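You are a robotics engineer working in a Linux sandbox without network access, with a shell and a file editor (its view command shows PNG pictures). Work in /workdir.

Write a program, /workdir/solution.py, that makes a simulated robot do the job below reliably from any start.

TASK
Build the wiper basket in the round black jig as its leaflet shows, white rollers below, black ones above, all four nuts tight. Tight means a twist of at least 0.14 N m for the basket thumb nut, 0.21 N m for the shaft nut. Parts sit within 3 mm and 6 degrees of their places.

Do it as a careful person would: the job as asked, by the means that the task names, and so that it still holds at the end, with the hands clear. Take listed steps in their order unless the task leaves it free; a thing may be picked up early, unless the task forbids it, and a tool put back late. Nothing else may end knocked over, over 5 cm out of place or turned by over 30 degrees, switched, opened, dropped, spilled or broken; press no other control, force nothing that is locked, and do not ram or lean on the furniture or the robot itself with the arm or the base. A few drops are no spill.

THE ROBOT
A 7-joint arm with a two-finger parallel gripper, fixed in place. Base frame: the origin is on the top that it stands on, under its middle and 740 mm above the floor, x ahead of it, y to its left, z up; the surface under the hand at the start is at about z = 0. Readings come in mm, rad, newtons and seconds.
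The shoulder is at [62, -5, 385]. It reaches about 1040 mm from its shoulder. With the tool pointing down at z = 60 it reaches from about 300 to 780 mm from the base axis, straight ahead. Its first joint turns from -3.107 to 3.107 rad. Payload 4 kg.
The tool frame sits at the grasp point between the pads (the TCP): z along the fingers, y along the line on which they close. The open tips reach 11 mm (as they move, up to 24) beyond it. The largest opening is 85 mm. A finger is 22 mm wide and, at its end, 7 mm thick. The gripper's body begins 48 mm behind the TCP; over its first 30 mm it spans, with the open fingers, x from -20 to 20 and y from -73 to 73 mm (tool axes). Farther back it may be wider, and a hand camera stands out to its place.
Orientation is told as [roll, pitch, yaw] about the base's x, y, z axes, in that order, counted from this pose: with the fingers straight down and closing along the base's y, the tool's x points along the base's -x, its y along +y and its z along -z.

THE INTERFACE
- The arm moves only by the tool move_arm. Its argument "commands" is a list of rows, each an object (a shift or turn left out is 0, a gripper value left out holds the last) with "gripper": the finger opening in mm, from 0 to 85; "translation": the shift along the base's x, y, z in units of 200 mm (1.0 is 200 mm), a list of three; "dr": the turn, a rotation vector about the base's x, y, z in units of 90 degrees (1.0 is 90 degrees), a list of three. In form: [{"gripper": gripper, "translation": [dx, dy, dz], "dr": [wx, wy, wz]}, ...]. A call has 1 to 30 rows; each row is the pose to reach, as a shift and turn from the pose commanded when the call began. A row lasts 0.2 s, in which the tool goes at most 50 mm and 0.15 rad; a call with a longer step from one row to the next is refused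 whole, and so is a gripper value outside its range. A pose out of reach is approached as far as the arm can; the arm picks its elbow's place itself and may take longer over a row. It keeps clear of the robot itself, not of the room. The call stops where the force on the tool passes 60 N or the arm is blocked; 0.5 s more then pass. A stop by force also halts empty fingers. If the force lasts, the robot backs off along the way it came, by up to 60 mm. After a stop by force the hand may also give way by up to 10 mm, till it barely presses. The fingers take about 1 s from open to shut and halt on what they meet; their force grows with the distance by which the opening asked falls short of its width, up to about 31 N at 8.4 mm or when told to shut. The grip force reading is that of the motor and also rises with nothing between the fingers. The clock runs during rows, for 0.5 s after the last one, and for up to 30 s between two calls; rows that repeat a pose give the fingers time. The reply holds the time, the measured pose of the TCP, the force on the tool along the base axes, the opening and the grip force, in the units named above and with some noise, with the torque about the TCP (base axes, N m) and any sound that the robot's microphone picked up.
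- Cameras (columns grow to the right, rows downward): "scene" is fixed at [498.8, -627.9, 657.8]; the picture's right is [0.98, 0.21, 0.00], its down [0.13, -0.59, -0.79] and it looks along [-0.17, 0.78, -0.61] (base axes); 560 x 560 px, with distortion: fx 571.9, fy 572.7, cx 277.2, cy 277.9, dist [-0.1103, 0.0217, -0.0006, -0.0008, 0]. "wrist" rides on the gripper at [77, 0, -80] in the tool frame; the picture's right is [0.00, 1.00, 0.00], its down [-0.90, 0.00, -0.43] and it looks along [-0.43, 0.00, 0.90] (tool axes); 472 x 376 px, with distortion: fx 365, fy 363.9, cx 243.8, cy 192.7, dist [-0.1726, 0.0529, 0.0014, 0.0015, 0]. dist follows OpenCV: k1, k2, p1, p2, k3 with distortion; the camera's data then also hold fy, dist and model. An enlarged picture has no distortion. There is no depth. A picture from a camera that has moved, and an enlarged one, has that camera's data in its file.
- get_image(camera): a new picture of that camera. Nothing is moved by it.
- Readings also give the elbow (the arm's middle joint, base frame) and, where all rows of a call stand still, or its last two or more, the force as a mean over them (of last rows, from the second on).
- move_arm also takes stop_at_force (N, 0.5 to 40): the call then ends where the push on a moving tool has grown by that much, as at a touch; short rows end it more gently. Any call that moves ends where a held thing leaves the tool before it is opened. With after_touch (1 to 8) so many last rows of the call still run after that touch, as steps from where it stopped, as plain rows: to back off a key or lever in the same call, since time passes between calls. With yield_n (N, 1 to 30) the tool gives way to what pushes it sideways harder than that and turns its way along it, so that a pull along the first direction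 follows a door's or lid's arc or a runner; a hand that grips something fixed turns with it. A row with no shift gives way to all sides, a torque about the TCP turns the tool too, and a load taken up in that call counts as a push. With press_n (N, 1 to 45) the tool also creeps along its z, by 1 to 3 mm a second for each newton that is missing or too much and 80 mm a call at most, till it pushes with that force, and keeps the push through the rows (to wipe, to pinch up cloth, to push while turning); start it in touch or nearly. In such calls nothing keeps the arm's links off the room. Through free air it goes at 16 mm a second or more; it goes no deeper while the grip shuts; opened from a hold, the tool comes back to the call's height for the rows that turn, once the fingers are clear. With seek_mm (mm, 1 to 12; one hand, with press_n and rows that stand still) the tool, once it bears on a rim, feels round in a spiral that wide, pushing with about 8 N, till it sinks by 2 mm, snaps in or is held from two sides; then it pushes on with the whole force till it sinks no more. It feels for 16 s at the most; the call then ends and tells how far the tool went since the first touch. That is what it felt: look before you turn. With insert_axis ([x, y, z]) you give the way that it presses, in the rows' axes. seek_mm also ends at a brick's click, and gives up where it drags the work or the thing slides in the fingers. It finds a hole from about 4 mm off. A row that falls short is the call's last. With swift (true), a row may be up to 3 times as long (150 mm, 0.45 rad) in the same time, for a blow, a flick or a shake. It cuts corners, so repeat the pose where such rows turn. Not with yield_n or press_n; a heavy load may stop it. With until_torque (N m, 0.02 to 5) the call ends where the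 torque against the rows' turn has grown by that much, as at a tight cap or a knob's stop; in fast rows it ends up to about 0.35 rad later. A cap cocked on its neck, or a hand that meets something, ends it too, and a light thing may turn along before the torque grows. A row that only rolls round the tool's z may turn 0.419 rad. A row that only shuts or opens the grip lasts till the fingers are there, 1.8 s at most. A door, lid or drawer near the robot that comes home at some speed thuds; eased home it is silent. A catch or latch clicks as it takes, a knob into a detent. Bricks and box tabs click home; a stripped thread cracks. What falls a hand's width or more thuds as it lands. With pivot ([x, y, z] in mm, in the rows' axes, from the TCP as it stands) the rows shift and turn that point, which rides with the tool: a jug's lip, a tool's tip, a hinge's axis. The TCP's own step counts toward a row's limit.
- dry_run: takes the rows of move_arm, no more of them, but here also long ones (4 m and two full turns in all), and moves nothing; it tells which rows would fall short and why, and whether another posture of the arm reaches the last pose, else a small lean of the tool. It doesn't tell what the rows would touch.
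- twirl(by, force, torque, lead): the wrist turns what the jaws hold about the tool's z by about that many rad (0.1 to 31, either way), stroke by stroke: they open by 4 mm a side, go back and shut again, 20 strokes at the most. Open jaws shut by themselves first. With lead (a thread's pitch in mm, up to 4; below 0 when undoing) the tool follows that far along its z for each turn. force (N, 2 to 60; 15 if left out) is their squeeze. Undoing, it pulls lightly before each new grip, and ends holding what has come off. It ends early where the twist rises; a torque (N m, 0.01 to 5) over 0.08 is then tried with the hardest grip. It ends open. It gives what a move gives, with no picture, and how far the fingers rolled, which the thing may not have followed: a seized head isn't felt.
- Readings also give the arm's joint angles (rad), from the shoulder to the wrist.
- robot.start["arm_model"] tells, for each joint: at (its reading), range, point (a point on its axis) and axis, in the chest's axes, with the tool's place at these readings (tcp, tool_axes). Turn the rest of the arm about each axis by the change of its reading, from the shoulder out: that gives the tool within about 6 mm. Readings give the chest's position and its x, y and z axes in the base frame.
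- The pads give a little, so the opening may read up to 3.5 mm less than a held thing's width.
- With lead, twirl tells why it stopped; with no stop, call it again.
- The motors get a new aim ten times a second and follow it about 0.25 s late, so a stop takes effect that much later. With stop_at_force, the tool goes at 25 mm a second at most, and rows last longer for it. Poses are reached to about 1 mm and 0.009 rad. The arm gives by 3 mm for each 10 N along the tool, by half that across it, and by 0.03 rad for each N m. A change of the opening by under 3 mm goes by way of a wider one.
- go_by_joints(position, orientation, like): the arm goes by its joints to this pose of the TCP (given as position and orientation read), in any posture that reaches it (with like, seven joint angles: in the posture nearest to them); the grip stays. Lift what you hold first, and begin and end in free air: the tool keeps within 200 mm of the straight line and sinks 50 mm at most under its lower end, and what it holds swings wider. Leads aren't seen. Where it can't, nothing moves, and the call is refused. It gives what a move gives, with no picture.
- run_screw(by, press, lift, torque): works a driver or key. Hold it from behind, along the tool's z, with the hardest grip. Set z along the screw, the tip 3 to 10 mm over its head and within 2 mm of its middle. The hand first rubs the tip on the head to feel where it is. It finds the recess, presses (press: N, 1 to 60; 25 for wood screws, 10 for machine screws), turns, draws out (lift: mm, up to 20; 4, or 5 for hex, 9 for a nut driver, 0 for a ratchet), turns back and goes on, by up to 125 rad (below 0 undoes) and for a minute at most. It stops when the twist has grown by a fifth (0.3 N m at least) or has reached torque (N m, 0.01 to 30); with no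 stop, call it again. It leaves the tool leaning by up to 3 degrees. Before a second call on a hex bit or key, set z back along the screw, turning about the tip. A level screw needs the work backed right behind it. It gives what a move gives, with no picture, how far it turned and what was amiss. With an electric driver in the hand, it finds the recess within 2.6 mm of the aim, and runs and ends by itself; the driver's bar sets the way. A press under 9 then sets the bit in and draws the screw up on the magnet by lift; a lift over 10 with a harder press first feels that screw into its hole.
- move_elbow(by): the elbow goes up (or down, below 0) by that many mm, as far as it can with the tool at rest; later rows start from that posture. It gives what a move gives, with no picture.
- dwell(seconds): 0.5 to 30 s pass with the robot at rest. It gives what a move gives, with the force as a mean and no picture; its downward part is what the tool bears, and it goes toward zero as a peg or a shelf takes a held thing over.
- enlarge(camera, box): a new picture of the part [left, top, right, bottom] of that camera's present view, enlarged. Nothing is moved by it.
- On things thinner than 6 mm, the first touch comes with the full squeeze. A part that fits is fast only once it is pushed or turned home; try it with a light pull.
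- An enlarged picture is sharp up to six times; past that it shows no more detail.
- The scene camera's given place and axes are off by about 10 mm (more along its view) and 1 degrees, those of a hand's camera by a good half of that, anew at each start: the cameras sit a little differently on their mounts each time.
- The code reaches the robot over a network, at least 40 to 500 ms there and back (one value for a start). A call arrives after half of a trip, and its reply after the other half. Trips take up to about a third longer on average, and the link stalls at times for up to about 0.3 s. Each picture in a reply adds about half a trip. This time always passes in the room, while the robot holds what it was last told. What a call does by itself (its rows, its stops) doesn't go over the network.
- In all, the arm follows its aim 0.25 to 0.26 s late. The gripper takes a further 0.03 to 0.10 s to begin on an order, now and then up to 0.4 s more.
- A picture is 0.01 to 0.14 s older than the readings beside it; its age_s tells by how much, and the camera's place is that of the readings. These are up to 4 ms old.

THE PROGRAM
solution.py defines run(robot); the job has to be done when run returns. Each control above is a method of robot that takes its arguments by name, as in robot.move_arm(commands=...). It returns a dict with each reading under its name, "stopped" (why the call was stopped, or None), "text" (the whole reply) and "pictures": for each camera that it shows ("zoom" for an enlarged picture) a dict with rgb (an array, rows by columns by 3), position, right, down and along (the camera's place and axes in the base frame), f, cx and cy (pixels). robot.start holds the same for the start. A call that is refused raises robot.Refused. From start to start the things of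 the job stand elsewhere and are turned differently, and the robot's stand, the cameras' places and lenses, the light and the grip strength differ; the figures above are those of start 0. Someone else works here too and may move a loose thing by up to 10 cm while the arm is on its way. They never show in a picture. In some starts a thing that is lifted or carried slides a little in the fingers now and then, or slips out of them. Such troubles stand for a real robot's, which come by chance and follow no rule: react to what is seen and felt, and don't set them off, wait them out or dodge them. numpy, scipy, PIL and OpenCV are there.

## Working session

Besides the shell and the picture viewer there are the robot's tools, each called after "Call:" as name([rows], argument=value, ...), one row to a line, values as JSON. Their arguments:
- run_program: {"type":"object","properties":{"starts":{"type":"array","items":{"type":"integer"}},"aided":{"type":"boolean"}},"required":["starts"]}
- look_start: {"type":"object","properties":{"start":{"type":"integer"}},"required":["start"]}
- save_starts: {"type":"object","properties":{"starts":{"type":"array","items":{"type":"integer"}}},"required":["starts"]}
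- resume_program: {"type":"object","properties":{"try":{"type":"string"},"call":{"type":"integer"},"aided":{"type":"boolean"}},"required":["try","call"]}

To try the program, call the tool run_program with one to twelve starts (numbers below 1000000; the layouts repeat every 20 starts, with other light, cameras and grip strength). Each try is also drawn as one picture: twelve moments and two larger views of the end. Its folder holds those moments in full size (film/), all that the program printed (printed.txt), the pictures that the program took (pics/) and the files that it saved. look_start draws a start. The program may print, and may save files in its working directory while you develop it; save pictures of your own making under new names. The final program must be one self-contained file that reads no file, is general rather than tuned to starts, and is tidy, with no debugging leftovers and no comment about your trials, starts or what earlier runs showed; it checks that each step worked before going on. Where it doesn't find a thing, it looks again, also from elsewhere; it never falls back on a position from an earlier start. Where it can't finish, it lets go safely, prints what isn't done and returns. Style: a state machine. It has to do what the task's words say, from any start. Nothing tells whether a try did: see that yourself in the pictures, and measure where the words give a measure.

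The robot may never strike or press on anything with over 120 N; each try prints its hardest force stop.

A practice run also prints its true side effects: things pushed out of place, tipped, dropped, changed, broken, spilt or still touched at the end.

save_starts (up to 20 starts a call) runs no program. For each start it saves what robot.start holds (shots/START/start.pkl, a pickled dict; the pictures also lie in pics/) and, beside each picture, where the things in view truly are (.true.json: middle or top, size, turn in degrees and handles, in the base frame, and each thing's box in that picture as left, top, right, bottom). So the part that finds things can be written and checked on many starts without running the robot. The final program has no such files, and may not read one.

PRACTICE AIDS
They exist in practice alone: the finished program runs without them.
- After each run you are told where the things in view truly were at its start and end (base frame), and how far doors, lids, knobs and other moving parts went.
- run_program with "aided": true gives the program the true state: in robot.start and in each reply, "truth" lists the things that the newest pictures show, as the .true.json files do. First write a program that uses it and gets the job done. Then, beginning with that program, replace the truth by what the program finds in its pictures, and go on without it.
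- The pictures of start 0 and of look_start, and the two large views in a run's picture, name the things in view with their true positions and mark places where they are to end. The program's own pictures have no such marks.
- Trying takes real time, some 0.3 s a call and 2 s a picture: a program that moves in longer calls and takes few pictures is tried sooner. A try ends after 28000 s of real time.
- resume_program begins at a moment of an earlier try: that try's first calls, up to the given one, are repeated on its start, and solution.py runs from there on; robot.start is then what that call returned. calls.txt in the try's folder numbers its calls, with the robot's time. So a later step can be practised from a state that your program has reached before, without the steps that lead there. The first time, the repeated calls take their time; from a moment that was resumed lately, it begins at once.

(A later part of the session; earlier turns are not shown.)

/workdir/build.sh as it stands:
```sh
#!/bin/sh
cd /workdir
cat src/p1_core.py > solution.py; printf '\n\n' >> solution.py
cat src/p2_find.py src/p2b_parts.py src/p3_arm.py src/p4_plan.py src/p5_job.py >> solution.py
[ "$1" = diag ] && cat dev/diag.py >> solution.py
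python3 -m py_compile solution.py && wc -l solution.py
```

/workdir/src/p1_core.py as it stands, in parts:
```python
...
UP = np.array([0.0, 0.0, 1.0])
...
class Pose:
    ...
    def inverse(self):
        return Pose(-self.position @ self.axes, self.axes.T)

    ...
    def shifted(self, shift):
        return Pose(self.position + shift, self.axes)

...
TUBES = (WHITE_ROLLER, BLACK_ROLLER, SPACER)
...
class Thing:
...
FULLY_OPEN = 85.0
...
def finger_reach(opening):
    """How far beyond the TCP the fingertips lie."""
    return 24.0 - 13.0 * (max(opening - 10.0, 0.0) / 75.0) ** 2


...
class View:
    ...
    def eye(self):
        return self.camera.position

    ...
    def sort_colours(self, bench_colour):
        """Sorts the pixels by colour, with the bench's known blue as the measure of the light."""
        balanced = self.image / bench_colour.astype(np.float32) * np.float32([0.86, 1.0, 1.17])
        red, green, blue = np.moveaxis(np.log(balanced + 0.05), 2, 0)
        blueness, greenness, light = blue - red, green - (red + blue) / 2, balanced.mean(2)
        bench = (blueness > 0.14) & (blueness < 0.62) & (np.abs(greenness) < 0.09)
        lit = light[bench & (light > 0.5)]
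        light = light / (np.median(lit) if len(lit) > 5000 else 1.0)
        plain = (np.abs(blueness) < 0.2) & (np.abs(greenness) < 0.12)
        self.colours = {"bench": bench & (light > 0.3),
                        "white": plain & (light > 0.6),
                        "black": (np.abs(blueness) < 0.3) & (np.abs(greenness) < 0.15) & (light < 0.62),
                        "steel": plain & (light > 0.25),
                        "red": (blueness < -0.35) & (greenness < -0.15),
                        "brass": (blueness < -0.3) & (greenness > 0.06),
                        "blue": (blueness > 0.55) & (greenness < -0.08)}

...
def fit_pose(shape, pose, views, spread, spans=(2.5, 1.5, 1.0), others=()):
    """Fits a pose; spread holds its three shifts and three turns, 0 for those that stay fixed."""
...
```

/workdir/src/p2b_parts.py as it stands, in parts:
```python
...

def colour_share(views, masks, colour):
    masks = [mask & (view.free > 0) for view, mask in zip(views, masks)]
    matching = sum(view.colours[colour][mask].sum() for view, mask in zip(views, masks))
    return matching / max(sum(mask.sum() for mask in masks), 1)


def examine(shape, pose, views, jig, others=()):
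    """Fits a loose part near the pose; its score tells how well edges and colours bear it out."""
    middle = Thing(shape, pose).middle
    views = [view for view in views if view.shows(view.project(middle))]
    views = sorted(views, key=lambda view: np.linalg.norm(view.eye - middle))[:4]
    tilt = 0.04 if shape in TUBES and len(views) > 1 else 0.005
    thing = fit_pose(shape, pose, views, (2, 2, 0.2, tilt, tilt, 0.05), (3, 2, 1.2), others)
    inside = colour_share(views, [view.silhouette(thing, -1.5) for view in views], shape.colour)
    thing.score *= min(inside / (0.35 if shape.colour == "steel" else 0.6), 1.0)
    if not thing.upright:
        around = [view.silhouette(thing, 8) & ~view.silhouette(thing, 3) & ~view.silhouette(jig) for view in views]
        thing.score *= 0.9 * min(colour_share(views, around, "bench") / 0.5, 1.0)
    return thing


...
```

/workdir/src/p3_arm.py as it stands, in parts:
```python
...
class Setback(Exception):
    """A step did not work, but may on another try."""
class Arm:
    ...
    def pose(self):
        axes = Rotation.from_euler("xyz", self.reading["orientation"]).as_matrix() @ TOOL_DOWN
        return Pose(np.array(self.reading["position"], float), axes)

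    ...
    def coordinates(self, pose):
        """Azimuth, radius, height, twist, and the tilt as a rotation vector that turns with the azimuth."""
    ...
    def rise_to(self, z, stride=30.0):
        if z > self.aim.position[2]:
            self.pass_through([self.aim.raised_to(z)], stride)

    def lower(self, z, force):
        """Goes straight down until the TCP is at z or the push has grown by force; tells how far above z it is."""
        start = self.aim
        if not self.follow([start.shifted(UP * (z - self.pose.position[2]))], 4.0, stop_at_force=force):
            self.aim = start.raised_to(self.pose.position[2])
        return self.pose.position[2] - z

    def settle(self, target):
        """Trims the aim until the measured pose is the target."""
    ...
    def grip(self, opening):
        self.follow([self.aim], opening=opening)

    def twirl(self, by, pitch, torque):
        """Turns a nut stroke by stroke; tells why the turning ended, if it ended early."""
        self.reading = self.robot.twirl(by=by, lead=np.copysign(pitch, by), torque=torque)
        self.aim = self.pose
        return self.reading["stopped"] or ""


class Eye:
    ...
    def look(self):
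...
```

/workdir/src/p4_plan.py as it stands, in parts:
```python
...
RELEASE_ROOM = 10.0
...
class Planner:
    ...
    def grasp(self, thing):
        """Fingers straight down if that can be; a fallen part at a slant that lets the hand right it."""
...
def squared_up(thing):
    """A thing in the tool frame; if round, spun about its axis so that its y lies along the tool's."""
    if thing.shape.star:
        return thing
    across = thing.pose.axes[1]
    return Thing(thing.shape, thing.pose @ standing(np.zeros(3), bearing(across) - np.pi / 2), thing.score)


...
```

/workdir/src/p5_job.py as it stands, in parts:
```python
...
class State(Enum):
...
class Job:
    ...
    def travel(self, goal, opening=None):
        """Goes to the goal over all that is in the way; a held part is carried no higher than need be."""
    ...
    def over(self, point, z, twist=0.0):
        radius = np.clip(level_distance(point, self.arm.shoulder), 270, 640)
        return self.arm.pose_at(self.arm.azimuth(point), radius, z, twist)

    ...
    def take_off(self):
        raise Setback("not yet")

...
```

```bash
cd /workdir && cat src/p3_arm.py src/p4_plan.py
```

```text
# ---------------------------------------------------------------- moving the arm

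class Setback(Exception):
    """A step did not work, but may on another try."""


class Arm:
    """Moves the tool to poses in the base frame, and keeps the newest readings."""
    WRIST_LENGTH = 309.5
    STRETCH = (262.0, 722.0)        # usable distances of the wrist's centre from the shoulder
    MOST_TWIST = 2.3                # from the attitude that has the camera on the side away from the base

    def __init__(self, robot):
        self.robot = robot
        self.reading = robot.start
        self.aim = self.pose
        joints = robot.start["arm_model"]["point"]
        self.shoulder = np.array(robot.start["chest position"]) + at_height(joints[0], joints[1][2])

    @property
    def pose(self):
        axes = Rotation.from_euler("xyz", self.reading["orientation"]).as_matrix() @ TOOL_DOWN
        return Pose(np.array(self.reading["position"], float), axes)

    @property
    def opening(self):
        return self.reading["grip_width"]

    def azimuth(self, point):
        return bearing(point - self.shoulder)

    def coordinates(self, pose):
        """Azimuth, radius, height, twist, and the tilt as a rotation vector that turns with the azimuth."""
        azimuth = self.azimuth(pose.position)
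        axis = np.cross(-UP, pose.axes[:, 2])
        tilt = axis / max(np.linalg.norm(axis), 1e-9) * (np.pi - pose.lean)
        twist = wrap(bearing((turn(-tilt) @ pose.axes)[:, 0]) - azimuth)
        return np.array([azimuth, level_distance(pose.position, self.shoulder), pose.position[2], twist,
                         *(turn(-UP * azimuth) @ tilt)[:2]])

    def pose_at(self, azimuth, radius, z, twist=0.0, tilt_x=0.0, tilt_y=0.0):
        axes = turn(UP * azimuth) @ turn([tilt_x, tilt_y, 0]) @ turn(UP * (np.pi + twist)) @ TOOL_DOWN
        return Pose(at_height(self.shoulder + radius * heading(azimuth), z), axes)

    def twist(self, pose):
        return abs(self.coordinates(pose)[3])

    def within_reach(self, pose):
        stretch = np.linalg.norm(pose.position - self.WRIST_LENGTH * pose.axes[:, 2] - self.shoulder)
        return self.STRETCH[0] < stretch < self.STRETCH[1] and self.twist(pose) < self.MOST_TWIST

    def route(self, goal, stride=35.0):
        """Poses from the present aim to the goal that swing round the base and unwind the wrist."""
        here = self.coordinates(self.aim)
        last_joint = self.reading["joint angles"][6]
        here[3] = last_joint + wrap(here[3] - last_joint)
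        change = self.coordinates(goal) - here
        length = np.linalg.norm([change[0] * (here[1] + max(change[1], 0)), change[1], change[2]])
        angle = abs(change[0] + change[3]) + np.linalg.norm(change[4:]) + abs(change[0]) * np.linalg.norm(here[4:])
        count = int(max(length / stride, angle / 0.135)) + 1
        return [self.pose_at(*here + change * k / count) for k in range(1, count + 1)]

    def rows(self, poses):
        return [{"translation": ((pose.position - self.aim.position) / 200).tolist(),
                 "dr": (turn_vector(pose.axes @ self.aim.axes.T) / (np.pi / 2)).tolist()} for pose in poses]

    def can_get_to(self, pose, rise):
        """Asks the robot whether it could come down on the pose from above."""
        way = self.route(pose.shifted(UP * rise))
        way = way[::-(len(way) // 12 + 1)][::-1]
        return not self.robot.dry_run(commands=self.rows(way + [pose])).get("would fall short")

    def follow(self, waypoints, stride=45.0, opening=None, **options):
        """Runs through the poses in steps no longer than stride; False if the arm stopped or fell short."""
        poses = []
        for last, pose in zip([self.aim] + waypoints, waypoints):
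            count = int(np.linalg.norm(pose.position - last.position) / stride) + 1
            poses += [pose.shifted((last.position - pose.position) * k / count) for k in reversed(range(count))]
        while poses:
            turned = [np.linalg.norm(turn_vector(pose.axes @ self.aim.axes.T)) for pose in poses[:30]]
            count = next((k for k, angle in enumerate(turned) if angle > 2.8), len(turned))
            rows = [row if opening is None else {**row, "gripper": float(opening)} for row in self.rows(poses[:count])]
            self.reading = self.robot.move_arm(commands=rows, **options)
            self.aim, poses = poses[count - 1], poses[count:]
            astray = (np.linalg.norm(self.pose.position - self.aim.position) > 10
                      or np.linalg.norm(turn_vector(self.pose.axes @ self.aim.axes.T)) > 0.06)
            if self.reading["stopped"] or astray:
                self.aim = self.pose
                return False
        return True

    def pass_through(self, waypoints, stride=45.0, opening=None):
        """Runs through the poses and comes to rest at the last."""
        if not self.follow(waypoints + waypoints[-1:], stride, opening):
            raise Setback(f"the arm did not get there ({self.reading['stopped'] or 'out of reach'})")

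    def move(self, goal, stride=35.0, opening=None):
        self.pass_through(self.route(goal, stride), opening=opening)

    def rise_to(self, z, stride=30.0):
        if z > self.aim.position[2]:
            self.pass_through([self.aim.raised_to(z)], stride)

    def lower(self, z, force):
        """Goes straight down until the TCP is at z or the push has grown by force; tells how far above z it is."""
        start = self.aim
        if not self.follow([start.shifted(UP * (z - self.pose.position[2]))], 4.0, stop_at_force=force):
            self.aim = start.raised_to(self.pose.position[2])
        return self.pose.position[2] - z

    def settle(self, target):
        """Trims the aim until the measured pose is the target."""
        for _ in range(6):
            shift = target.position - self.pose.position
            rotation = turn_vector(target.axes @ self.pose.axes.T)
            if np.linalg.norm(shift[:2]) < 0.45 and abs(shift[2]) < 1.0 and np.linalg.norm(rotation) < 0.008:
                break
            self.pass_through([self.aim.nudged(0.7 * np.r_[shift, rotation])])

    def grip(self, opening):
        self.follow([self.aim], opening=opening)

    def twirl(self, by, pitch, torque):
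        """Turns a nut stroke by stroke; tells why the turning ended, if it ended early."""
        self.reading = self.robot.twirl(by=by, lead=np.copysign(pitch, by), torque=torque)
        self.aim = self.pose
        return self.reading["stopped"] or ""


class Eye:
    """The hand camera; once calibrated, its views have their true places and their colours sorted."""

    def __init__(self, robot, arm):
        self.robot, self.arm = robot, arm
        self.on_tool = arm.pose.inverse() @ View(robot.start["pictures"]["wrist"]).camera
        self.mount = self.bench_colour = None

    def look(self):
        view = View(self.robot.get_image(camera="wrist")["pictures"]["wrist"])
        view.tool = view.camera @ self.on_tool.inverse()
        if self.mount is None:
            view.mask_hand(self.arm.opening, 6)
        else:
            self.correct(view)
            view.mask_hand(self.arm.opening, 0.7)
        return view

    def correct(self, view):
        view.camera = view.camera @ self.mount
        view.sort_colours(self.bench_colour)

    def calibrate(self, views, sightings):
        """Calibrates on the jig, corrects the views that were taken before, and returns the jig."""
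        mount, jig = calibrate(views, sightings)
        if jig.score < 0.5:
            raise Setback("the views of the jig do not agree")
        self.mount, self.bench_colour = mount, bench_colour(views, jig.pose.position)
        for view in views:
            self.correct(view)
        return jig


# ---------------------------------------------------------------- planning

APPROACH_ROOM = 18.0        # by which the fingers are wider than a part on their way down to it
RELEASE_ROOM = 10.0
MOST_TILT = 1.0             # of the tool from straight down


@dataclass
class Option:
    """A tool pose at which a part could be gripped or let go."""
    tool: Pose
    cost: float
    part: Pose = None       # the part's pose there


class Planner:
    """Chooses tool poses that the arm can reach and that keep the hand clear of other things."""
    AMPLE = 20.0            # more clearance than this is worth nothing

    def __init__(self, arm, bench):
        self.arm, self.bench = arm, bench

    def best(self, options, opening, obstacles, rise):
        """The cheapest of the options once crowding is counted in, or None."""
        def crowding(tool):
            gap = min(hand_gaps(tool, opening, obstacles).min(initial=self.AMPLE), self.AMPLE)
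            return self.AMPLE - gap + 4 * max(5 - gap, 0)

        def feasible(tool):
            return (self.arm.within_reach(tool) and self.arm.within_reach(tool.shifted(UP * rise))
                    and np.pi - tool.lean < MOST_TILT and tool.apply(body)[:, 2].min() > 8)

        body = np.vstack([box_points(low, high, np.inf) for low, high in hand_boxes(opening)[4:]])
        queue = [(option.cost + 3 * self.arm.twist(option.tool), k, False)
                 for k, option in enumerate(options) if feasible(option.tool)]
        heapq.heapify(queue)
        refusals = 0
        while queue and refusals < 15:
            cost, k, complete = heapq.heappop(queue)
            if not complete:
                heapq.heappush(queue, (cost + crowding(options[k].tool), k, True))
            elif self.arm.can_get_to(options[k].tool, rise):
                return options[k]
            else:
                refusals += 1
        return None

    def grasp(self, thing):
        """Fingers straight down if that can be; a fallen part at a slant that lets the hand right it."""
        shape, pose = thing.shape, thing.pose
        width, tips = shape.grip
        all_round = self.arm.azimuth(pose.position) + np.arange(-11, 12) * np.pi / 15
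        if thing.upright:
            point, floor = pose.apply(UP * (tips + 8)), pose.apply(UP * tips)[2]
            directions, pitches = all_round, 0.12 * np.arange(-5, 8)
        else:
            _, _, bottom, top, _ = shape.cylinders[0]
            point, floor = pose.apply(UP * (bottom + top) / 2), thing.surface[:, 2].min() + 2
            along = bearing(pose.axes[:, 2])
            directions, pitches = all_round if pose.lean > 2.8 else (along, along + np.pi), 0.12 * np.arange(-8, 9)
        tip_corners = np.array([[side * 11, 0, finger_reach(width)] for side in (-1, 1)])
        options = []
        for direction, pitch in product(directions, pitches):
            axes = turn(UP * direction) @ turn([0, -pitch, 0]) @ turn(UP * np.pi) @ TOOL_DOWN
            tool = Pose(point - axes @ pad_point(width), axes)
            tool = tool.shifted(UP * max(floor - tool.apply(tip_corners)[:, 2].min(), 0))
            if thing.upright:
                cost = 50 * abs(pitch) + 15 * (abs(pitch) > 0.01)
                cost += shape.star * 15 * abs(wrap(direction - pose.yaw, THIRD / 2))
            else:
                slant = np.pi - (pose.inverse() @ tool).lean
                slant = abs(slant - np.pi / 2) if pose.lean > 2.8 else min(slant, np.pi - slant) \
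                    if shape in TUBES else slant
                if slant > MOST_TILT - 0.05:
                    continue
                cost = 50 * max(abs(pitch), slant)
            options.append(Option(tool, cost))
        own = thing.surface[np.linalg.norm(SURFACE[shape][:, :2], axis=1) > 30] if shape is CAGE else np.zeros((0, 3))
        obstacles = np.vstack([self.bench.obstacles(point, 300, but=thing), own])
        return self.best(options, width + APPROACH_ROOM, obstacles, 70)

    def fitting(self, held, step):
        """Where to let go of the held part: on its seat, or as little above it as the palm allows."""
        seat, opening = self.bench.seat(step), held.shape.grip[0] + RELEASE_ROOM
        obstacles = np.vstack([np.zeros((0, 3))] + [thing.surface for thing in self.bench.fitted])
        obstacles = obstacles[obstacles[:, 2] > seat.position[2] + held.shape.grip[1] - 10]
        options = []
        for yaw in np.arange(0, 2 * np.pi - 0.01, THIRD if held.shape.star else np.pi / 12):
            for drop in np.arange(0, step.gates[-1] - step.seat - 5, 2.0):
                part = seat @ standing(UP * drop, yaw)
                tool = part @ held.pose.inverse()
                if step.pitch or hand_gaps(tool, opening, obstacles).min(initial=np.inf) > 3:
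                    options.append(Option(tool, 2 * drop, part))
                    break
        rise = min(step.gates[0] - step.seat + 30, 120)
        return self.best(options, opening, self.bench.obstacles(seat.position, 300), rise)

    def parking(self, held):
        """Where to set the held part down so that it can be gripped from straight above, upright if that can be."""
        grid = self.bench.grid
        room = ndimage.distance_transform_edt(self.bench.heights() == 0)[::3, ::3] * grid.step - held.shape.radius
        spots = grid.points(0)[::3, ::3]
        radius = np.linalg.norm((spots - self.arm.shoulder)[..., :2], axis=2)
        cost = 0.15 * np.linalg.norm((spots - self.arm.pose.position)[..., :2], axis=2) - np.minimum(room, 55)
        cost[(room < 20) | (radius < 320) | (radius > 640)] = np.inf
        for _ in range(6):
            spot = spots[np.unravel_index(np.argmin(cost), cost.shape)]
            if np.isinf(cost.min()):
                break
            cost[np.linalg.norm(spots - spot, axis=2) < 60] = np.inf
            options = [Option(part @ held.pose.inverse(), 300 * lean, part)
                       for lean in held.shape.leans[:3] for side in {lean, -lean}
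                       for yaw in np.arange(0, 2 * np.pi, np.pi / 12)
                       for part in [standing(spot, yaw) @ resting(held.shape, side)]]
            choice = self.best(options, held.shape.grip[0] + RELEASE_ROOM, self.bench.obstacles(spot, 300), 70)
            if choice:
                return choice
        return None


def squared_up(thing):
    """A thing in the tool frame; if round, spun about its axis so that its y lies along the tool's."""
    if thing.shape.star:
        return thing
    across = thing.pose.axes[1]
    return Thing(thing.shape, thing.pose @ standing(np.zeros(3), bearing(across) - np.pi / 2), thing.score)


def measure_in_hand(held, view):
    """The held part's pose in the tool frame as the view shows it; it may have slid or turned between the pads."""
    pad = Pose(pad_point(held.shape.grip[0]))
    sag = -UP @ view.tool.axes

    def in_hand(values):
        x, y, z, roll, pitch, spin = values
        return pad.nudged(np.array([x, y, z, roll, pitch, 0])) @ pad.inverse() @ held.pose @ standing(np.zeros(3), spin)

    def fit(start):
        change, support = fit_edges(held.shape, [view], lambda values, _: view.tool @ in_hand(start + values),
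                                    (1.5, 0.5, 0.7, 0.01, 0.03, 0.04), (3, 2, 1.2, 0.8))
        return Thing(held.shape, in_hand(start + change), support)

    best = fit(np.zeros(6))
    starts = [[*slide * sag, 0, 0, 0] for slide in (3, 6, 10)] + [[side * 3, 0, 0, 0, 0, 0] for side in (-1, 1)]
    starts += [[0, 0, 0, 0, pitch, 0] for pitch in (-0.3, -0.12, 0.12, 0.3)]
    starts += [[0, 0, 0, 0, 0, spin] for spin in (-0.2, -0.08, 0.08, 0.2) if held.shape.star]
    rival = max((fit(np.array(start, float)) for start in starts), key=lambda thing: thing.score)
    return squared_up(rival if rival.score > best.score + 0.06 else best)
```

```bash
cd /workdir && cat src/p5_job.py dev/diag.py dev/show.py dev/lib.py
```

```text
# ---------------------------------------------------------------- the job

class State(Enum):
    LOCATE_JIG = auto()
    SURVEY = auto()
    CHOOSE = auto()
    APPROACH = auto()
    GRASP = auto()
    INSPECT = auto()
    SET_DOWN = auto()
    ALIGN = auto()
    INSERT = auto()
    TIGHTEN = auto()
    CONFIRM = auto()
    TAKE_OFF = auto()
    RECOVER = auto()
    GIVE_UP = auto()
    WITHDRAW = auto()
    DONE = auto()


class Job:
    """The state machine. Each state is the method of its name; it returns the next state or raises Setback."""
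    SURVEY_HEIGHT = 330.0
    MOST_SETBACKS = 14          # for one step of the leaflet
    MOST_PICKS = 12
    MOST_SURVEYS = 5

    def __init__(self, robot):
        self.robot = robot
        self.arm = Arm(robot)
        self.eye = Eye(robot, self.arm)
        self.bench = self.planner = None
        self.target = None      # the loose part that the hand is after
        self.held = None        # the part between the fingers, in the tool frame
        self.clearing = False   # whether that part is only being moved out of the way
        self.plan = None
        self.tries = Counter()

    def run(self):
        state = State.LOCATE_JIG
        while state is not State.DONE:
            try:
                state = getattr(self, state.name.lower())()
            except (Setback, self.robot.Refused) as setback:
                print(f"{state.name.lower()}: {setback}")
                self.tries["setback"] += 1
                if state in (State.GIVE_UP, State.WITHDRAW):
                    state = State.WITHDRAW if state is State.GIVE_UP else State.DONE
                else:
                    state = State.RECOVER if self.tries["setback"] < self.MOST_SETBACKS else State.GIVE_UP
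        undone = [step.shape.name for step in self.steps_left]
        print("Not done: " + ", ".join(undone) if undone else "The basket is built and all four nuts are tight.")

    @property
    def steps_left(self):
        return LEAFLET[len(self.bench.fitted) if self.bench else 0:]

    @property
    def step(self):
        return self.steps_left[0]

    # ------------------------------------------------------------ shared moves

    def travel(self, goal, opening=None):
        """Goes to the goal over all that is in the way; a held part is carried no higher than need be."""
        arm, skyline = self.arm, self.bench.skyline()
        body = hand_points(max(arm.opening, opening or 0))
        way = [arm.aim] + arm.route(goal, 25.0 if self.held else 35.0)
        z = np.array([pose.position[2] for pose in way])
        if self.held:
            body = np.vstack([body, self.held.surface[::5]])
            z[1:-1] = min(z[0], z[-1])
        for k, pose in enumerate(way):
            points = pose.raised_to(z[k]).apply(body)
            z[k] += max((skyline[self.bench.grid.cells(points)] - points[:, 2]).max(), 0)
        z = np.minimum(np.maximum.accumulate(z), np.maximum.accumulate(z[::-1])[::-1])
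        way = [pose.raised_to(height) for pose, height in zip(way, ndimage.maximum_filter1d(z, 3))]
        arm.pass_through(way[:1] + way + [goal], 30.0 if self.held else 45.0, opening)

    def look_from(self, pose):
        self.arm.rise_to(min(pose.position[2], self.SURVEY_HEIGHT))
        self.arm.move(pose, opening=FULLY_OPEN)
        return self.eye.look()

    def look_round(self, jig, round_number):
        """Views of the bench near the base and farther out; each round stands a little elsewhere."""
        arm = self.arm
        spread = 1.0 + 0.2 * (round_number % 3)
        middle = arm.azimuth(jig) + 0.2 * (round_number % 2)
        radius = 400 + 50 * (round_number % 2)
        stations = [(offset, radius, 0.17) for offset in (-0.9, -0.45, 0, 0.45, 0.9)]
        stations += [(offset, 460, 0.85 - 0.15 * (round_number % 2)) for offset in (0.5, 0.15, -0.2, -0.55)]
        azimuths = np.clip([middle + spread * offset for offset, _, _ in stations], -1.6, 1.5)
        return [self.look_from(arm.pose_at(azimuth, radius, self.SURVEY_HEIGHT, tilt_y=-tilt))
                for azimuth, (_, radius, tilt) in zip(azimuths, stations)]

    def over(self, point, z, twist=0.0):
        radius = np.clip(level_distance(point, self.arm.shoulder), 270, 640)
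        return self.arm.pose_at(self.arm.azimuth(point), radius, z, twist)

    def still_held(self):
        if self.arm.opening < 0.6 * self.held.shape.grip[0]:
            name, self.held = self.held.shape.name, None
            self.bench.loose = [thing for thing in self.bench.loose if thing.shape.name != name]
            raise Setback(f"the {name} has slipped out of the fingers")

    def look_at_held(self):
        self.still_held()
        view = self.eye.look()
        self.held = measure_in_hand(self.held, view)
        return view

    def let_go(self):
        """Opens the fingers a little and draws the hand up off the part."""
        shape, self.held = self.held.shape, None
        self.arm.grip(shape.grip[0] + RELEASE_ROOM)
        self.arm.rise_to(self.arm.pose.position[2] + 30, stride=12.0)

    def tool_for(self, height):
        """The tool pose that puts the held part's foot at this height on its way to the seat."""
        seat = self.bench.seat(self.step)
        yaw = (self.arm.aim @ self.held.pose).yaw if self.plan is None else self.plan.part.yaw
        if self.held.shape.star:
            yaw = seat.yaw + THIRD * round((yaw - seat.yaw) / THIRD)
        part = standing(seat.position + UP * (height - self.step.seat), yaw)
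        return part @ self.held.pose.inverse()

    def held_height(self):
        return self.bench.cage.local((self.arm.pose @ self.held.pose).position)[2]

    def lower_held(self, height, force):
        """Lowers the held part's foot to the height; tells how far above it the foot is."""
        return self.arm.lower(self.arm.pose.position[2] + height - self.held_height(), force)

    # ------------------------------------------------------------ states

    def locate_jig(self):
        """Finds the jig, calibrates the hand camera on it and takes stock of the parts."""
        arm, attempt = self.arm, self.tries["setback"]
        if attempt:
            view = self.look_from(arm.pose_at((-0.6, 0.3, 1.2)[attempt % 3], 420, self.SURVEY_HEIGHT, tilt_y=-0.45))
            view = View(self.robot.get_image(camera="scene")["pictures"]["scene"]) if attempt < 3 else view
        else:
            view = View(self.robot.start["pictures"]["scene"])
        middle = spot_jig(view, arm.shoulder + 250 * heading(0.0), 650)
        sightings = []
        for z, twist in ((self.SURVEY_HEIGHT, 0), (185, -1.3), (185, 0), (185, 1.3)):
            if middle is not None:
                view = self.look_from(self.over(middle, z, twist))
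                middle = spot_jig(view, middle, 60)
            if middle is None:
                raise Setback("the jig is not in view")
            sightings.append((view, fit_jig(view, middle)))
        views = [view for view, _ in sightings] + self.look_round(middle, 0)
        self.bench = Bench(self.eye.calibrate(views, sightings))
        self.planner = Planner(arm, self.bench)
        self.bench.take_stock(views)
        return State.CHOOSE

    def survey(self):
        """Looks for the loose parts anew."""
        if self.tries["survey"] == self.MOST_SURVEYS:
            print(f"no {self.step.shape.name} is to be found")
            return State.GIVE_UP
        jig, round_number = self.bench.jig.pose.position, self.tries["survey"]
        self.tries["survey"] += 1
        views = self.look_round(jig, round_number)
        views += [self.look_from(self.over(jig, 290, twist)) for twist in (-1.6, 1.6)]
        self.bench.take_stock(views)
        return State.CHOOSE

    def choose(self):
        """Chooses the next part; whatever stands on the jig is cleared away before the cage goes in."""
        if not self.steps_left:
            return State.WITHDRAW
        bench, jig = self.bench, self.bench.jig.pose.position
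        in_the_way = [thing for thing in bench.loose if not bench.fitted and thing.shape is not CAGE
                      and np.linalg.norm((thing.surface - jig)[:, :2], axis=1).min() < JIG_RADIUS - 5]
        choice = in_the_way or [thing for thing in bench.loose if thing.shape is self.step.shape]
        if not choice:
            return State.SURVEY
        self.clearing = bool(in_the_way)
        self.target = min(choice, key=lambda thing: level_distance(thing.middle, jig) + 500 * (not thing.upright))
        return State.APPROACH if self.tries["pick"] < self.MOST_PICKS else State.GIVE_UP

    def approach(self):
        """Looks at the part from close by, since it may have been moved."""
        thing, bench = self.target, self.bench
        self.plan = self.planner.grasp(thing)
        if self.plan is None:
            bench.loose.remove(thing)
            raise Setback(f"the {thing.shape.name} cannot be gripped where it is")
        tool = self.plan.tool
        self.travel(tool.shifted(-90 * tool.axes[:, 2]).shifted(UP * 20), min(thing.shape.grip[0] + 40, FULLY_OPEN))
        others = [other for other in bench.fitted + bench.loose if other is not thing]
        seen = examine(thing.shape, thing.pose, [self.eye.look()], bench.jig, others)
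        if seen.score < 0.6 * thing.score or seen.score < 0.3:
            print(f"the {thing.shape.name} is not where it was")
            return State.SURVEY
        thing.pose = seen.pose
        self.plan = self.planner.grasp(thing) or self.plan
        return State.GRASP

    def grasp(self):
        arm, thing, tool = self.arm, self.target, self.plan.tool
        width = thing.shape.grip[0]
        self.tries["pick"] += 1
        clear = thing.surface[:, 2].max() + 30 if thing.shape is not CAGE else tool.position[2] + 45
        self.travel(tool.raised_to(max(clear, tool.position[2] + 15)), width + APPROACH_ROOM)
        if arm.lower(tool.position[2], 8) > 4:
            raise Setback(f"the hand met something on its way down to the {thing.shape.name}")
        arm.settle(tool)
        in_hand = arm.pose.inverse() @ thing.pose
        arm.grip(0)
        if abs(arm.opening - width) > 4:
            found = arm.opening
            arm.grip(max(width, found) + APPROACH_ROOM)
            raise Setback(f"the fingers shut to {found:.0f} mm, not on the {thing.shape.name}")
        off_centre = in_hand.apply(UP * thing.shape.grip[1])[1]
        self.held = squared_up(Thing(thing.shape, in_hand.shifted([0, -off_centre, 0])))
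        if thing.shape in TUBES and self.held.pose.lean < np.pi / 2:
            self.held.pose = self.held.pose @ Pose(UP * thing.shape.height, turn([0, np.pi, 0]))
        self.bench.loose.remove(thing)
        arm.rise_to(tool.position[2] + 25, stride=8.0)
        return State.INSPECT

    def inspect(self):
        """Measures how the part sits in the fingers, and whether it can be fitted as it is."""
        self.look_at_held()
        pose = self.held.pose
        slant, off_axis = np.pi - pose.lean, level_distance(self.held.middle, MIDDLE)
        if self.step.pitch:
            suitable = slant < 0.05 and off_axis < 1.5
        else:
            suitable = slant < 0.4 or self.held.shape is CAGE
        self.plan = self.planner.fitting(self.held, self.step) if suitable and not self.clearing else None
        return State.ALIGN if self.plan else State.SET_DOWN

    def set_down(self):
        """Sets the part down on a free spot, to be gripped anew when its turn comes."""
        arm, plan = self.arm, self.planner.parking(self.held)
        if plan is None:
            raise Setback(f"there is no room to set the {self.held.shape.name} down")
        self.travel(plan.tool.shifted(UP * 30))
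        self.look_at_held()
        tool = plan.part @ self.held.pose.inverse()
        arm.move(tool.shifted(UP * 8), 10.0)
        if arm.lower(tool.position[2] - 2, 3) > 7:
            np.maximum.at(self.bench.clutter, self.bench.grid.cells(Thing(self.held.shape, plan.part).surface), 30)
            raise Setback("something lies on the spot")
        self.still_held()
        self.bench.loose.append(Thing(self.held.shape, Pose(at_height((arm.pose @ self.held.pose).position,
                                                                      plan.part.position[2]), plan.part.axes), 0.7))
        self.let_go()
        return State.CHOOSE

    def align(self):
        """Brings the part over its rod and measures both in one picture, so that the camera's errors cancel."""
        arm, bench, step = self.arm, self.bench, self.step
        self.travel(self.tool_for(step.gates[0] + 32))
        view = self.look_at_held()
        if bench.fitted:
            others = bench.fitted[1:] + [Thing(self.held.shape, view.tool @ self.held.pose)]
            cage = fit_pose(CAGE, bench.cage, [view], (0.6, 0.6, 0, 0, 0, 0.01), (1.5, 1.0, 0.8), others)
            if cage.score > 0.35:
                bench.fitted[0] = cage
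        target = self.tool_for(step.gates[0] + 3)
        misses = self.tries["miss"]
        if misses > 1:
            target = target.nudged(np.r_[(0.7 + 0.1 * misses) * heading(2.4 * misses),
                                         0, 0, 0.015 * step.shape.star * (-1) ** misses])
        arm.move(target, 10.0)
        arm.settle(target)
        self.still_held()
        return State.INSERT

    def insert(self):
        """Lowers the part over its rod, by feel."""
        step = self.step
        if step.pitch:
            self.lower_held(step.gates[0] - 7, 5)
            through = step.gates[0] - self.held_height() > 1.2
        else:
            depth = self.bench.cage.local(self.plan.part.position)[2]
            through = any(self.lower_held(depth, force) < 1.5 for force in (6, 9, 12, 15))
        self.still_held()
        if not through:
            self.tries["miss"] += 1
            raise Setback(f"the {step.shape.name} stopped {self.held_height() - step.seat:.0f} mm above its seat")
        if step.pitch:
            return State.TIGHTEN
        self.let_go()
        return State.CONFIRM

    def tighten(self):
        """Runs the nut down its thread until the wrist feels the torque."""
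        step, self.held = self.step, None
        for _ in range(6):
            ending = self.arm.twirl(31, step.pitch, step.torque)
            if ending:
                break
        self.tight = "torque asked for" in ending
        self.arm.grip(step.shape.grip[0] + RELEASE_ROOM + 4)
        return State.CONFIRM

    def confirm(self):
        """Looks whether the part sits on its seat."""
        arm, bench, step = self.arm, self.bench, self.step
        seat = bench.seat(step)
        arm.rise_to(max(seat.position[2] + step.shape.height + 85, JIG_TOP + SHAFT_TOP + 45))
        views = [self.eye.look()]
        arm.move(self.over(seat.position, arm.aim.position[2] + 10, 0.8 if arm.coordinates(arm.aim)[3] < 0 else -0.8))
        views.append(self.eye.look())
        fits = [fit_pose(step.shape, seat.shifted(UP * above), views, (0.6, 0.6, 1.0, 0.005, 0.005, 0.01),
                         (1.5, 1.0, 1.0), bench.fitted) for above in np.arange(0, step.gates[0] - step.seat + 1, 4.0)]
        part = max(fits, key=lambda thing: thing.score - 0.05 * (thing is not fits[0]))
        above = part.pose.position[2] - seat.position[2]
        if part.score < 0.35:
            raise Setback(f"the {step.shape.name} is not on its rod")
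        if above > 2.5 or (step.pitch and not self.tight):
            print(f"the {step.shape.name} sits {above:.0f} mm above its seat")
            self.target = part
            return State.TAKE_OFF
        bench.fitted.append(Thing(step.shape, standing(at_height(part.pose.position, seat.position[2]), part.pose.yaw)))
        print(f"fitted: {step.shape.name}")
        self.tries.clear()
        return State.CHOOSE

    def take_off(self):
        raise Setback("not yet")

    def recover(self):
        """Draws the hand straight up and goes on from what it holds."""
        arm = self.arm
        if self.bench is None:
            return State.LOCATE_JIG
        near_jig = level_distance(arm.pose.position, self.bench.jig.pose.position) < JIG_RADIUS + 20
        if self.held and near_jig:
            arm.rise_to(arm.pose.position[2] + self.step.gates[0] + 15 - self.held_height(), stride=10.0)
        else:
            arm.rise_to(min(arm.pose.position[2] + 60, self.SURVEY_HEIGHT), stride=15.0)
        return State.INSPECT if self.held else State.CHOOSE

    def give_up(self):
        if self.held:
            self.set_down()
        return State.WITHDRAW

    def withdraw(self):
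        self.arm.rise_to(self.SURVEY_HEIGHT)
        return State.DONE


def run(robot):
    Job(robot).run()


import pickle, time
np.set_printoptions(precision=2,suppress=True,linewidth=200)
class Spy:
    def __init__(s,robot): s.r=robot; s.start=robot.start; s.Refused=robot.Refused; s.n=0; s.pics=0; s.truth=robot.start.get('truth'); s.t=0; s.maxf=0
    def __getattr__(s,name):
        def f(**kw):
            r=getattr(s.r,name)(**kw); s.n+=1
            if name=='get_image': s.pics+=1; s.truth=r.get('truth')
            s.t=r.get('time',s.t)
            if name=='dry_run':
                if r.get('would fall short') or s.n<40: print('      dry',list(r),r['text'][-260:].replace('\n',' '))
            elif name=='twirl': print('      twirl',r['fingers rolled'],r['position'],r['contact_force'],r['stopped'])
            elif name=='move_arm' and ('stop_at_force' in kw or r['stopped'] or 'sound' in r['text'] or 'reach' in r['text']):
                extra=[l for l in r['text'].split('\n') if 'sound' in l or 'reach' in l]
                print('      move',kw.get('stop_at_force'),r['position'],r['contact_force'],r['grip_width'],(r['stopped'] or '')[:50],extra)
            return r
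        return f
def run(robot):
    spy=Spy(robot); job=Job(spy); t0=time.time(); views=[]; marks=[]
    look=job.eye.look
    def look2():
        v=look(); views.append(dict(n=spy.pics,call=spy.n,image=v.image.astype(np.uint8),cam=(v.camera.position,v.camera.axes),cal=job.eye.mount is not None,tool=(v.tool.position,v.tool.axes),w=job.arm.opening,truth=spy.truth)); return v
    job.eye.look=look2
    def wrapstate(name):
        f=getattr(job,name)
        def g():
            print(f'[{spy.t:.0f}s real {time.time()-t0:.0f} call {spy.n} pic {spy.pics}] {name}')
            r=f()
            if name in('locate_jig','survey') and job.bench: print('   ',' | '.join('%s %.2f %s%s'%(x.shape.name[:7],x.score,x.middle.round().astype(int),' lean%.2f'%x.pose.lean if x.pose.lean>.06 else '') for x in job.bench.loose))
            if name=='choose' and job.target is not None and r is State.APPROACH: print('   ',job.target.shape.name,job.target.middle,'clearing' if job.clearing else '')
            if name in('approach','inspect','set_down') and job.plan: 
                c=job.arm.coordinates(job.plan.tool); print('    plan r %.0f z %.1f twist %.2f tilt %.2f %.2f cost %.0f'%(c[1],c[2],c[3],c[4],c[5],job.plan.cost))
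            if name in('grasp','inspect','align') and job.held: print('    held',job.held.pose.position,'axis',job.held.pose.axes[:,2]*100,'%.2f'%job.held.score,'w',job.arm.opening)
            if name=='align' and job.bench.fitted: c=job.bench.fitted[0]; print('    cage',(c.pose.position-job.bench.jig.pose.position)[:2],'%.3f %.2f'%(wrap(c.pose.yaw-job.bench.jig.pose.yaw,THIRD),c.score))
            if name=='confirm' and spy.truth: print('    truth',[(t['name'][:7],t['centre'][2],t['tilt']) for t in spy.truth if np.hypot(*(t['centre'][:2]-job.bench.jig.pose.position[:2]))<66][-8:])
            marks.append((name,spy.pics,spy.n))
            return r
        setattr(job,name,g)
    for st in State:
        if st is not State.DONE: wrapstate(st.name.lower())
    global examine
    ex=examine
    def ex2(shape,pose,vs,*a):
        t=ex(shape,pose,vs,*a)
        if len(vs)==1: print('    examine %.2f'%t.score,t.pose.position-pose.position)
        return t
    examine=ex2
    try: job.run()
    finally:
        m=job.eye.mount
        pickle.dump(dict(views=views,marks=marks,mount=m and (m.position,m.axes),bench=job.eye.bench_colour,jig=job.bench and (job.bench.jig.pose.position,job.bench.jig.pose.axes),truth=robot.start.get('truth')),open('log.pkl','wb'))
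exec(open('dev/lib.py').read())
D=pickle.load(open(sys.argv[1]+'/log.pkl','rb')); want=[int(a) for a in sys.argv[2:]]
ims=[v['image'] for n in want for v in D['views'] if v['n']==n]
tile(ims,min(len(ims),4))
import pickle, json, glob, time, sys
for f in sorted(glob.glob('/workdir/src/p[1-5]*.py')): exec(compile(open(f).read(),f,'exec'))
np.set_printoptions(precision=3,suppress=True,linewidth=170)
def draw(view,things,im=None,s=1):
    if im is None: im=cv2.resize(view.image.clip(0,255).astype(np.uint8),None,fx=s,fy=s,interpolation=cv2.INTER_CUBIC)
    for t in things:
        p,_=outline(t.shape,t.pose.local(view.eye))
        for u in view.project(t.pose.apply(p)):
            u=(u+.5)*s-.5
            if 0<=u[0]<im.shape[1]-1 and 0<=u[1]<im.shape[0]-1: im[int(round(u[1])),int(round(u[0]))]=(0,255,0) if s>1 else (255,0,255)
            if s>1: cv2.circle(im,(int(round(u[0])),int(round(u[1]))),1,(255,0,255),-1)
    return im
def tile(ims,cols,out='/workdir/pics/a.png'):
    h=max(i.shape[0] for i in ims); w=max(i.shape[1] for i in ims); rows=-(-len(ims)//cols)
    M=np.zeros((rows*h,cols*w,3),np.uint8)
    for k,i in enumerate(ims):
        if i.ndim==2: i=np.dstack([i]*3)
        M[k//cols*h:k//cols*h+i.shape[0],k%cols*w:k%cols*w+i.shape[1]]=i
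    cv2.imwrite(out,M[...,::-1])
NAMES={'rod cage':CAGE,'steel spider':SPIDER,'white wiper roller':WHITE_ROLLER,'black wiper roller':BLACK_ROLLER,'spacer tube':SPACER,'spreader dish':DISH,'basket thumb nut':THUMB_NUT,'shaft nut':SHAFT_NUT}
def true_things(T):
    out=[]
    for t in T:
        s=NAMES.get(t['name'])
        if s is None: continue
        c=np.array(t['centre'],float); yaw=np.radians(t['yaw'])
        if s.star: yaw+=np.pi/2; c=c-12*heading(yaw)
        th=Thing(s,standing(c-UP*s.height/2,yaw)); th.tilt=t['tilt']; out.append(th)
    return out
def load(run):
    D=pickle.load(open(run+'/log.pkl','rb')); V=[]
    for l in D['log']:
        v=View(l['pic']); v.tool=Pose(l['pos'],l['axes']); v.mask_hand(l['w'],5); v.tag=l['tag']; V.append(v)
    return D,V
def prep(run):
    D,V=load(run); J=[v for v in V if v.tag=='jig'][:4]
    if J:
        S=[(v,fit_jig(v,spot_jig(v,D['jig'],60))) for v in J]
    else:
        S=[(v,fit_jig(v,spot_jig(v,D['jig'],60))) for v in V[2:3]]
    V=[v for v in V if v.tag!='jig']+J
    m,j=calibrate(V,S)
    for v in V: v.camera=v.camera@m
    return D,V,j,m
```

```bash
cd /workdir && ls runs/ && tail -60 runs/011_start19/printed.txt | cut -c1-260
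```

```text
002_start19
003_start19
004_start19
005_start19
006_start19
007_start19
008_start19
009_start0
009_start1
009_start2
009_start3
010_start19
011_start19
[438s real 522 call 259 pic 60] align
    held [-0.39  0.3  29.98] axis [ -2.03   0.07 -99.98] 0.74 w 23.8
    cage [0.33 0.77] -0.002 0.69
[446s real 534 call 262 pic 61] insert
      move 6 [474.1, 164.6, 150.4] [-0.9, -3.0, -0.6] 23.8  []
[451s real 545 call 265 pic 61] confirm
fitted: spider
    truth [('steel s', 73.0, 0), ('white w', 38.0, 0), ('white w', 38.0, 0), ('white w', 38.0, 0), ('black w', 94.0, 0), ('black w', 94.0, 0), ('black w', 94.0, 0), ('spacer ', 101.0, 0)]
[456s real 552 call 269 pic 63] choose
    thumb nut [440.3  275.53   7.77] 
[456s real 552 call 269 pic 63] approach
    examine 0.23 [ 0.19 -0.1  -0.02]
the thumb nut is not where it was
    plan r 469 z 27.5 twist -1.05 tilt 0.00 0.00 cost 0
[460s real 556 call 272 pic 64] survey
    spreade 0.90 [551  46   6] | thumb n 0.86 [590 300   8] | thumb n 0.82 [441 275   8] | thumb n 0.81 [220 109   8] | shaft n 0.70 [396 216  13]
[499s real 606 call 296 pic 75] choose
    thumb nut [440.85 275.36   7.71] 
[499s real 606 call 296 pic 75] approach
    examine 0.22 [-0.27 -0.   -0.02]
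the thumb nut is not where it was
    plan r 470 z 27.5 twist -1.05 tilt 0.00 0.00 cost 0
[515s real 626 call 299 pic 76] survey
    thumb n 0.90 [441 275   8] | thumb n 0.88 [590 300   8] | spreade 0.84 [551  46   6] | thumb n 0.79 [220 109   8] | shaft n 0.68 [396 216  13]
[552s real 708 call 323 pic 87] choose
    thumb nut [440.63 275.41   7.71] 
[552s real 708 call 323 pic 87] approach
    examine 0.24 [-0.05 -0.13 -0.02]
the thumb nut is not where it was
    plan r 470 z 27.5 twist -1.05 tilt 0.00 0.00 cost 0
[576s real 738 call 326 pic 88] survey
    thumb n 0.87 [590 300   8] | thumb n 0.84 [441 276   8] | spreade 0.83 [552  46   6] | thumb n 0.76 [220 109   8] | shaft n 0.71 [396 217  13]
[618s real 828 call 350 pic 99] choose
    thumb nut [440.92 275.71   7.7 ] 
[618s real 828 call 350 pic 99] approach
    examine 0.21 [-0.47 -0.23 -0.02]
the thumb nut is not where it was
    plan r 470 z 27.4 twist -1.05 tilt 0.00 0.00 cost 0
[646s real 860 call 353 pic 100] survey
    spreade 0.87 [551  46   6] | thumb n 0.85 [590 300   8] | thumb n 0.82 [441 275   8] | thumb n 0.79 [220 109   8] | shaft n 0.66 [396 217  13]
[682s real 945 call 377 pic 111] choose
    thumb nut [440.69 275.39   7.75] 
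[682s real 945 call 377 pic 111] approach
    examine 0.22 [-0.5   0.08 -0.01]
the thumb nut is not where it was
    plan r 470 z 27.5 twist -1.05 tilt 0.00 0.00 cost 0
[711s real 979 call 380 pic 112] survey
    thumb n 0.89 [590 300   8] | spreade 0.85 [552  46   6] | thumb n 0.81 [441 276   8] | thumb n 0.80 [220 109   8] | shaft n 0.73 [396 216  13]
[751s real 1057 call 404 pic 123] choose
    thumb nut [440.83 275.62   7.73] 
[751s real 1057 call 404 pic 123] approach
    examine 0.20 [-0.29 -0.37 -0.02]
the thumb nut is not where it was
    plan r 470 z 27.5 twist -1.05 tilt 0.00 0.00 cost 0
[776s real 1085 call 407 pic 124] survey
no thumb nut is to be found
    thumb n 0.89 [590 300   8] | spreade 0.85 [552  46   6] | thumb n 0.81 [441 276   8] | thumb n 0.80 [220 109   8] | shaft n 0.73 [396 216  13]
[776s real 1085 call 407 pic 124] give_up
[776s real 1085 call 407 pic 124] withdraw
Not done: thumb nut, thumb nut, thumb nut, spreader dish, shaft nut
```

```bash
cd /workdir && python3 - <<'EOF'
import re
def sub(path, old, new):
    s=open(path).read()
    assert s.count(old)==1,(path,old,s.count(old))
    open(path,'w').write(s.replace(old,new))

sub('src/p1_core.py','''                        "blue": (blueness > 0.55) & (greenness < -0.08)}''','''                        "blue": (blueness > 0.55) & (greenness < -0.08),
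                        "glare": self.image.min(2) > 225}''')
sub('src/p2b_parts.py','''def colour_share(views, masks, colour):
    masks = [mask & (view.free > 0) for view, mask in zip(views, masks)]
    matching = sum(view.colours[colour][mask].sum() for view, mask in zip(views, masks))
    return matching / max(sum(mask.sum() for mask in masks), 1)
''','''def colour_share(views, masks, colour):
    """The share of the masked pixels that have the colour; glare does not count against it."""
    masks = [mask & (view.free > 0) & (view.colours[colour] | ~view.colours["glare"])
             for view, mask in zip(views, masks)]
    matching = sum(view.colours[colour][mask].sum() for view, mask in zip(views, masks))
    return matching / max(sum(mask.sum() for mask in masks), 1)


def refit(shape, pose, views, others):
    """Fits a loose part near the pose; only several views tell how a tube leans."""
    tilt = 0.04 if shape in TUBES and len(views) > 1 else 0.005
    return fit_pose(shape, pose, views, (2, 2, 0.2, tilt, tilt, 0.05), (3, 2, 1.2), others)
''')
sub('src/p2b_parts.py','''    tilt = 0.04 if shape in TUBES and len(views) > 1 else 0.005
    thing = fit_pose(shape, pose, views, (2, 2, 0.2, tilt, tilt, 0.05), (3, 2, 1.2), others)
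    inside''','''    thing = refit(shape, pose, views, others)
    inside''')

sub('src/p5_job.py','''        self.travel(tool.shifted(-90 * tool.axes[:, 2]).shifted(UP * 20), min(thing.shape.grip[0] + 40, FULLY_OPEN))
        others = [other for other in bench.fitted + bench.loose if other is not thing]
        seen = examine(thing.shape, thing.pose, [self.eye.look()], bench.jig, others)
        if seen.score < 0.6 * thing.score or seen.score < 0.3:
            print(f"the {thing.shape.name} is not where it was")
            return State.SURVEY
        thing.pose = seen.pose
        self.plan = self.planner.grasp(thing) or self.plan
        return State.GRASP
''','''        others = [other for other in bench.fitted + bench.loose if other is not thing]
        close_by = tool.shifted(UP * 20 - 90 * tool.axes[:, 2])
        twist = self.arm.coordinates(tool)[3]
        for station in (close_by, self.over(thing.middle, close_by.position[2] + 40, twist - np.copysign(1.2, twist))):
            self.travel(station, min(thing.shape.grip[0] + 40, FULLY_OPEN))
            seen = refit(thing.shape, thing.pose, [self.eye.look()], others)
            if seen.score > max(0.6 * thing.score - 0.05 * self.tries["survey"], 0.3):
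                thing.pose = seen.pose
                self.plan = self.planner.grasp(thing) or self.plan
                return State.GRASP
        print(f"the {thing.shape.name} is not where it was")
        return State.SURVEY
''')
sub('src/p5_job.py','''        self.plan = None
        self.tries = Counter()
''','''        self.plan = None
        self.tight = False      # whether the nut in work has reached its torque
        self.tries = Counter()
''')
sub('src/p5_job.py','''    def take_off(self):
        raise Setback("not yet")
''','''    def take_off(self):
        """Takes a part that did not reach its seat off its rod again."""
        arm, step, thing = self.arm, self.step, self.target
        self.tries["miss"] += 1
        if not step.pitch:
            self.bench.loose.append(thing)
            return State.APPROACH
        width, tips = step.shape.grip
        tool = self.over(thing.pose.position, thing.pose.position[2] + tips + finger_reach(width))
        self.travel(tool.shifted(UP * 30), width + RELEASE_ROOM)
        arm.lower(tool.position[2], 6)
        arm.settle(tool)
        for _ in range(5):
            if arm.twirl(-31, step.pitch, None):
                break
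        arm.grip(0)
        self.held = squared_up(Thing(step.shape, tool.inverse() @ thing.pose))
        arm.rise_to(arm.pose.position[2] + 25, stride=5.0)
        return State.INSPECT
''')
sub('src/p3_arm.py','''        self.reading = self.robot.twirl(by=by, lead=np.copysign(pitch, by), torque=torque)
''','''        limit = {"torque": torque} if torque else {}
        self.reading = self.robot.twirl(by=by, lead=float(np.copysign(pitch, by)), **limit)
''')
sub('src/p3_arm.py','def twirl(self, by, pitch, torque):','def twirl(self, by, pitch, torque=None):')
sub('src/p5_job.py','arm.twirl(-31, step.pitch, None)','arm.twirl(-31, step.pitch)')
sub('src/p4_plan.py','''                slant = np.pi - (pose.inverse() @ tool).lean
                slant = abs(slant - np.pi / 2) if pose.lean > 2.8 else min(slant, np.pi - slant) \\
                    if shape in TUBES else slant
''','''                slant = np.pi - (pose.inverse() @ tool).lean
                if pose.lean > 2.8:
                    slant = abs(slant - np.pi / 2)
                elif shape in TUBES:
                    slant = min(slant, np.pi - slant)
''')
sub('dev/diag.py','''    global examine
    ex=examine
    def ex2(shape,pose,vs,*a):
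        t=ex(shape,pose,vs,*a)
        if len(vs)==1: print('    examine %.2f'%t.score,t.pose.position-pose.position)
        return t
    examine=ex2
''','''    global refit
    ex=refit
    def ex2(shape,pose,vs,*a):
        t=ex(shape,pose,vs,*a)
        if len(vs)==1 and sys._getframe(1).f_code.co_name=='approach': print('    refit %.2f'%t.score,t.pose.position-pose.position)
        return t
    refit=ex2
''')
sub('dev/diag.py','import pickle, time','import pickle, time, sys')
sub('dev/diag.py',"if r.get('would fall short') or s.n<40: print('      dry',list(r),r['text'][-260:].replace('\\n',' '))","if r.get('would fall short'): print('      dry',str(r['would fall short'])[:200])")
sub('dev/diag.py',"print('      twirl',r['fingers rolled'],r['position'],r['contact_force'],r['stopped'])","print('      twirl',r['fingers rolled'],r['position'],r['contact_force'],r['wrist_torque'],r['grip_width'],r['stopped'],[l for l in r['text'].split('\\n') if 'sound' in l])")
EOF
./build.sh diag && cat dev/t5.py && time python3 dev/t5.py 2>&1 | tail -70
```

```text
1555 solution.py
exec(open('dev/lib.py').read())
ims=[]
for run in sys.argv[1:]:
    D,V,j,m=prep(run); b=bench_colour(V,j.pose.position)
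    for v in V: v.sort_colours(b)
    B=Bench(j); t=time.time(); B.take_stock(V); print(run,'time',time.time()-t)
    T=true_things(D['truth'])
    print(' | '.join('%s %.2f lean%.2f z%.0f d%.0f'%(x.shape.name[:7],x.score,x.pose.lean,x.pose.position[2],min([np.linalg.norm(x.middle-t.middle) for t in T if t.shape is x.shape]+[999])) for x in B.loose),len(B.loose))
    H=B.heights(); im=cv2.applyColorMap((H/270*255).clip(0,255).astype(np.uint8),cv2.COLORMAP_TURBO)[::-1,::-1,::-1]
    ims.append(cv2.resize(im[50:-50,50:-50],None,fx=2.4,fy=2.4,interpolation=0))
    t=time.time(); print(len(B.obstacles(j.pose.position,300)),time.time()-t)
tile(ims,3)
Traceback (most recent call last):
  File "/workdir/dev/t5.py", line 12, in <module>
    tile(ims,3)
    ~~~~^^^^^^^
  File "<string>", line 14, in tile
ValueError: max() iterable argument is empty
real	0m1.243s
user	0m1.024s
sys	0m0.166s
```

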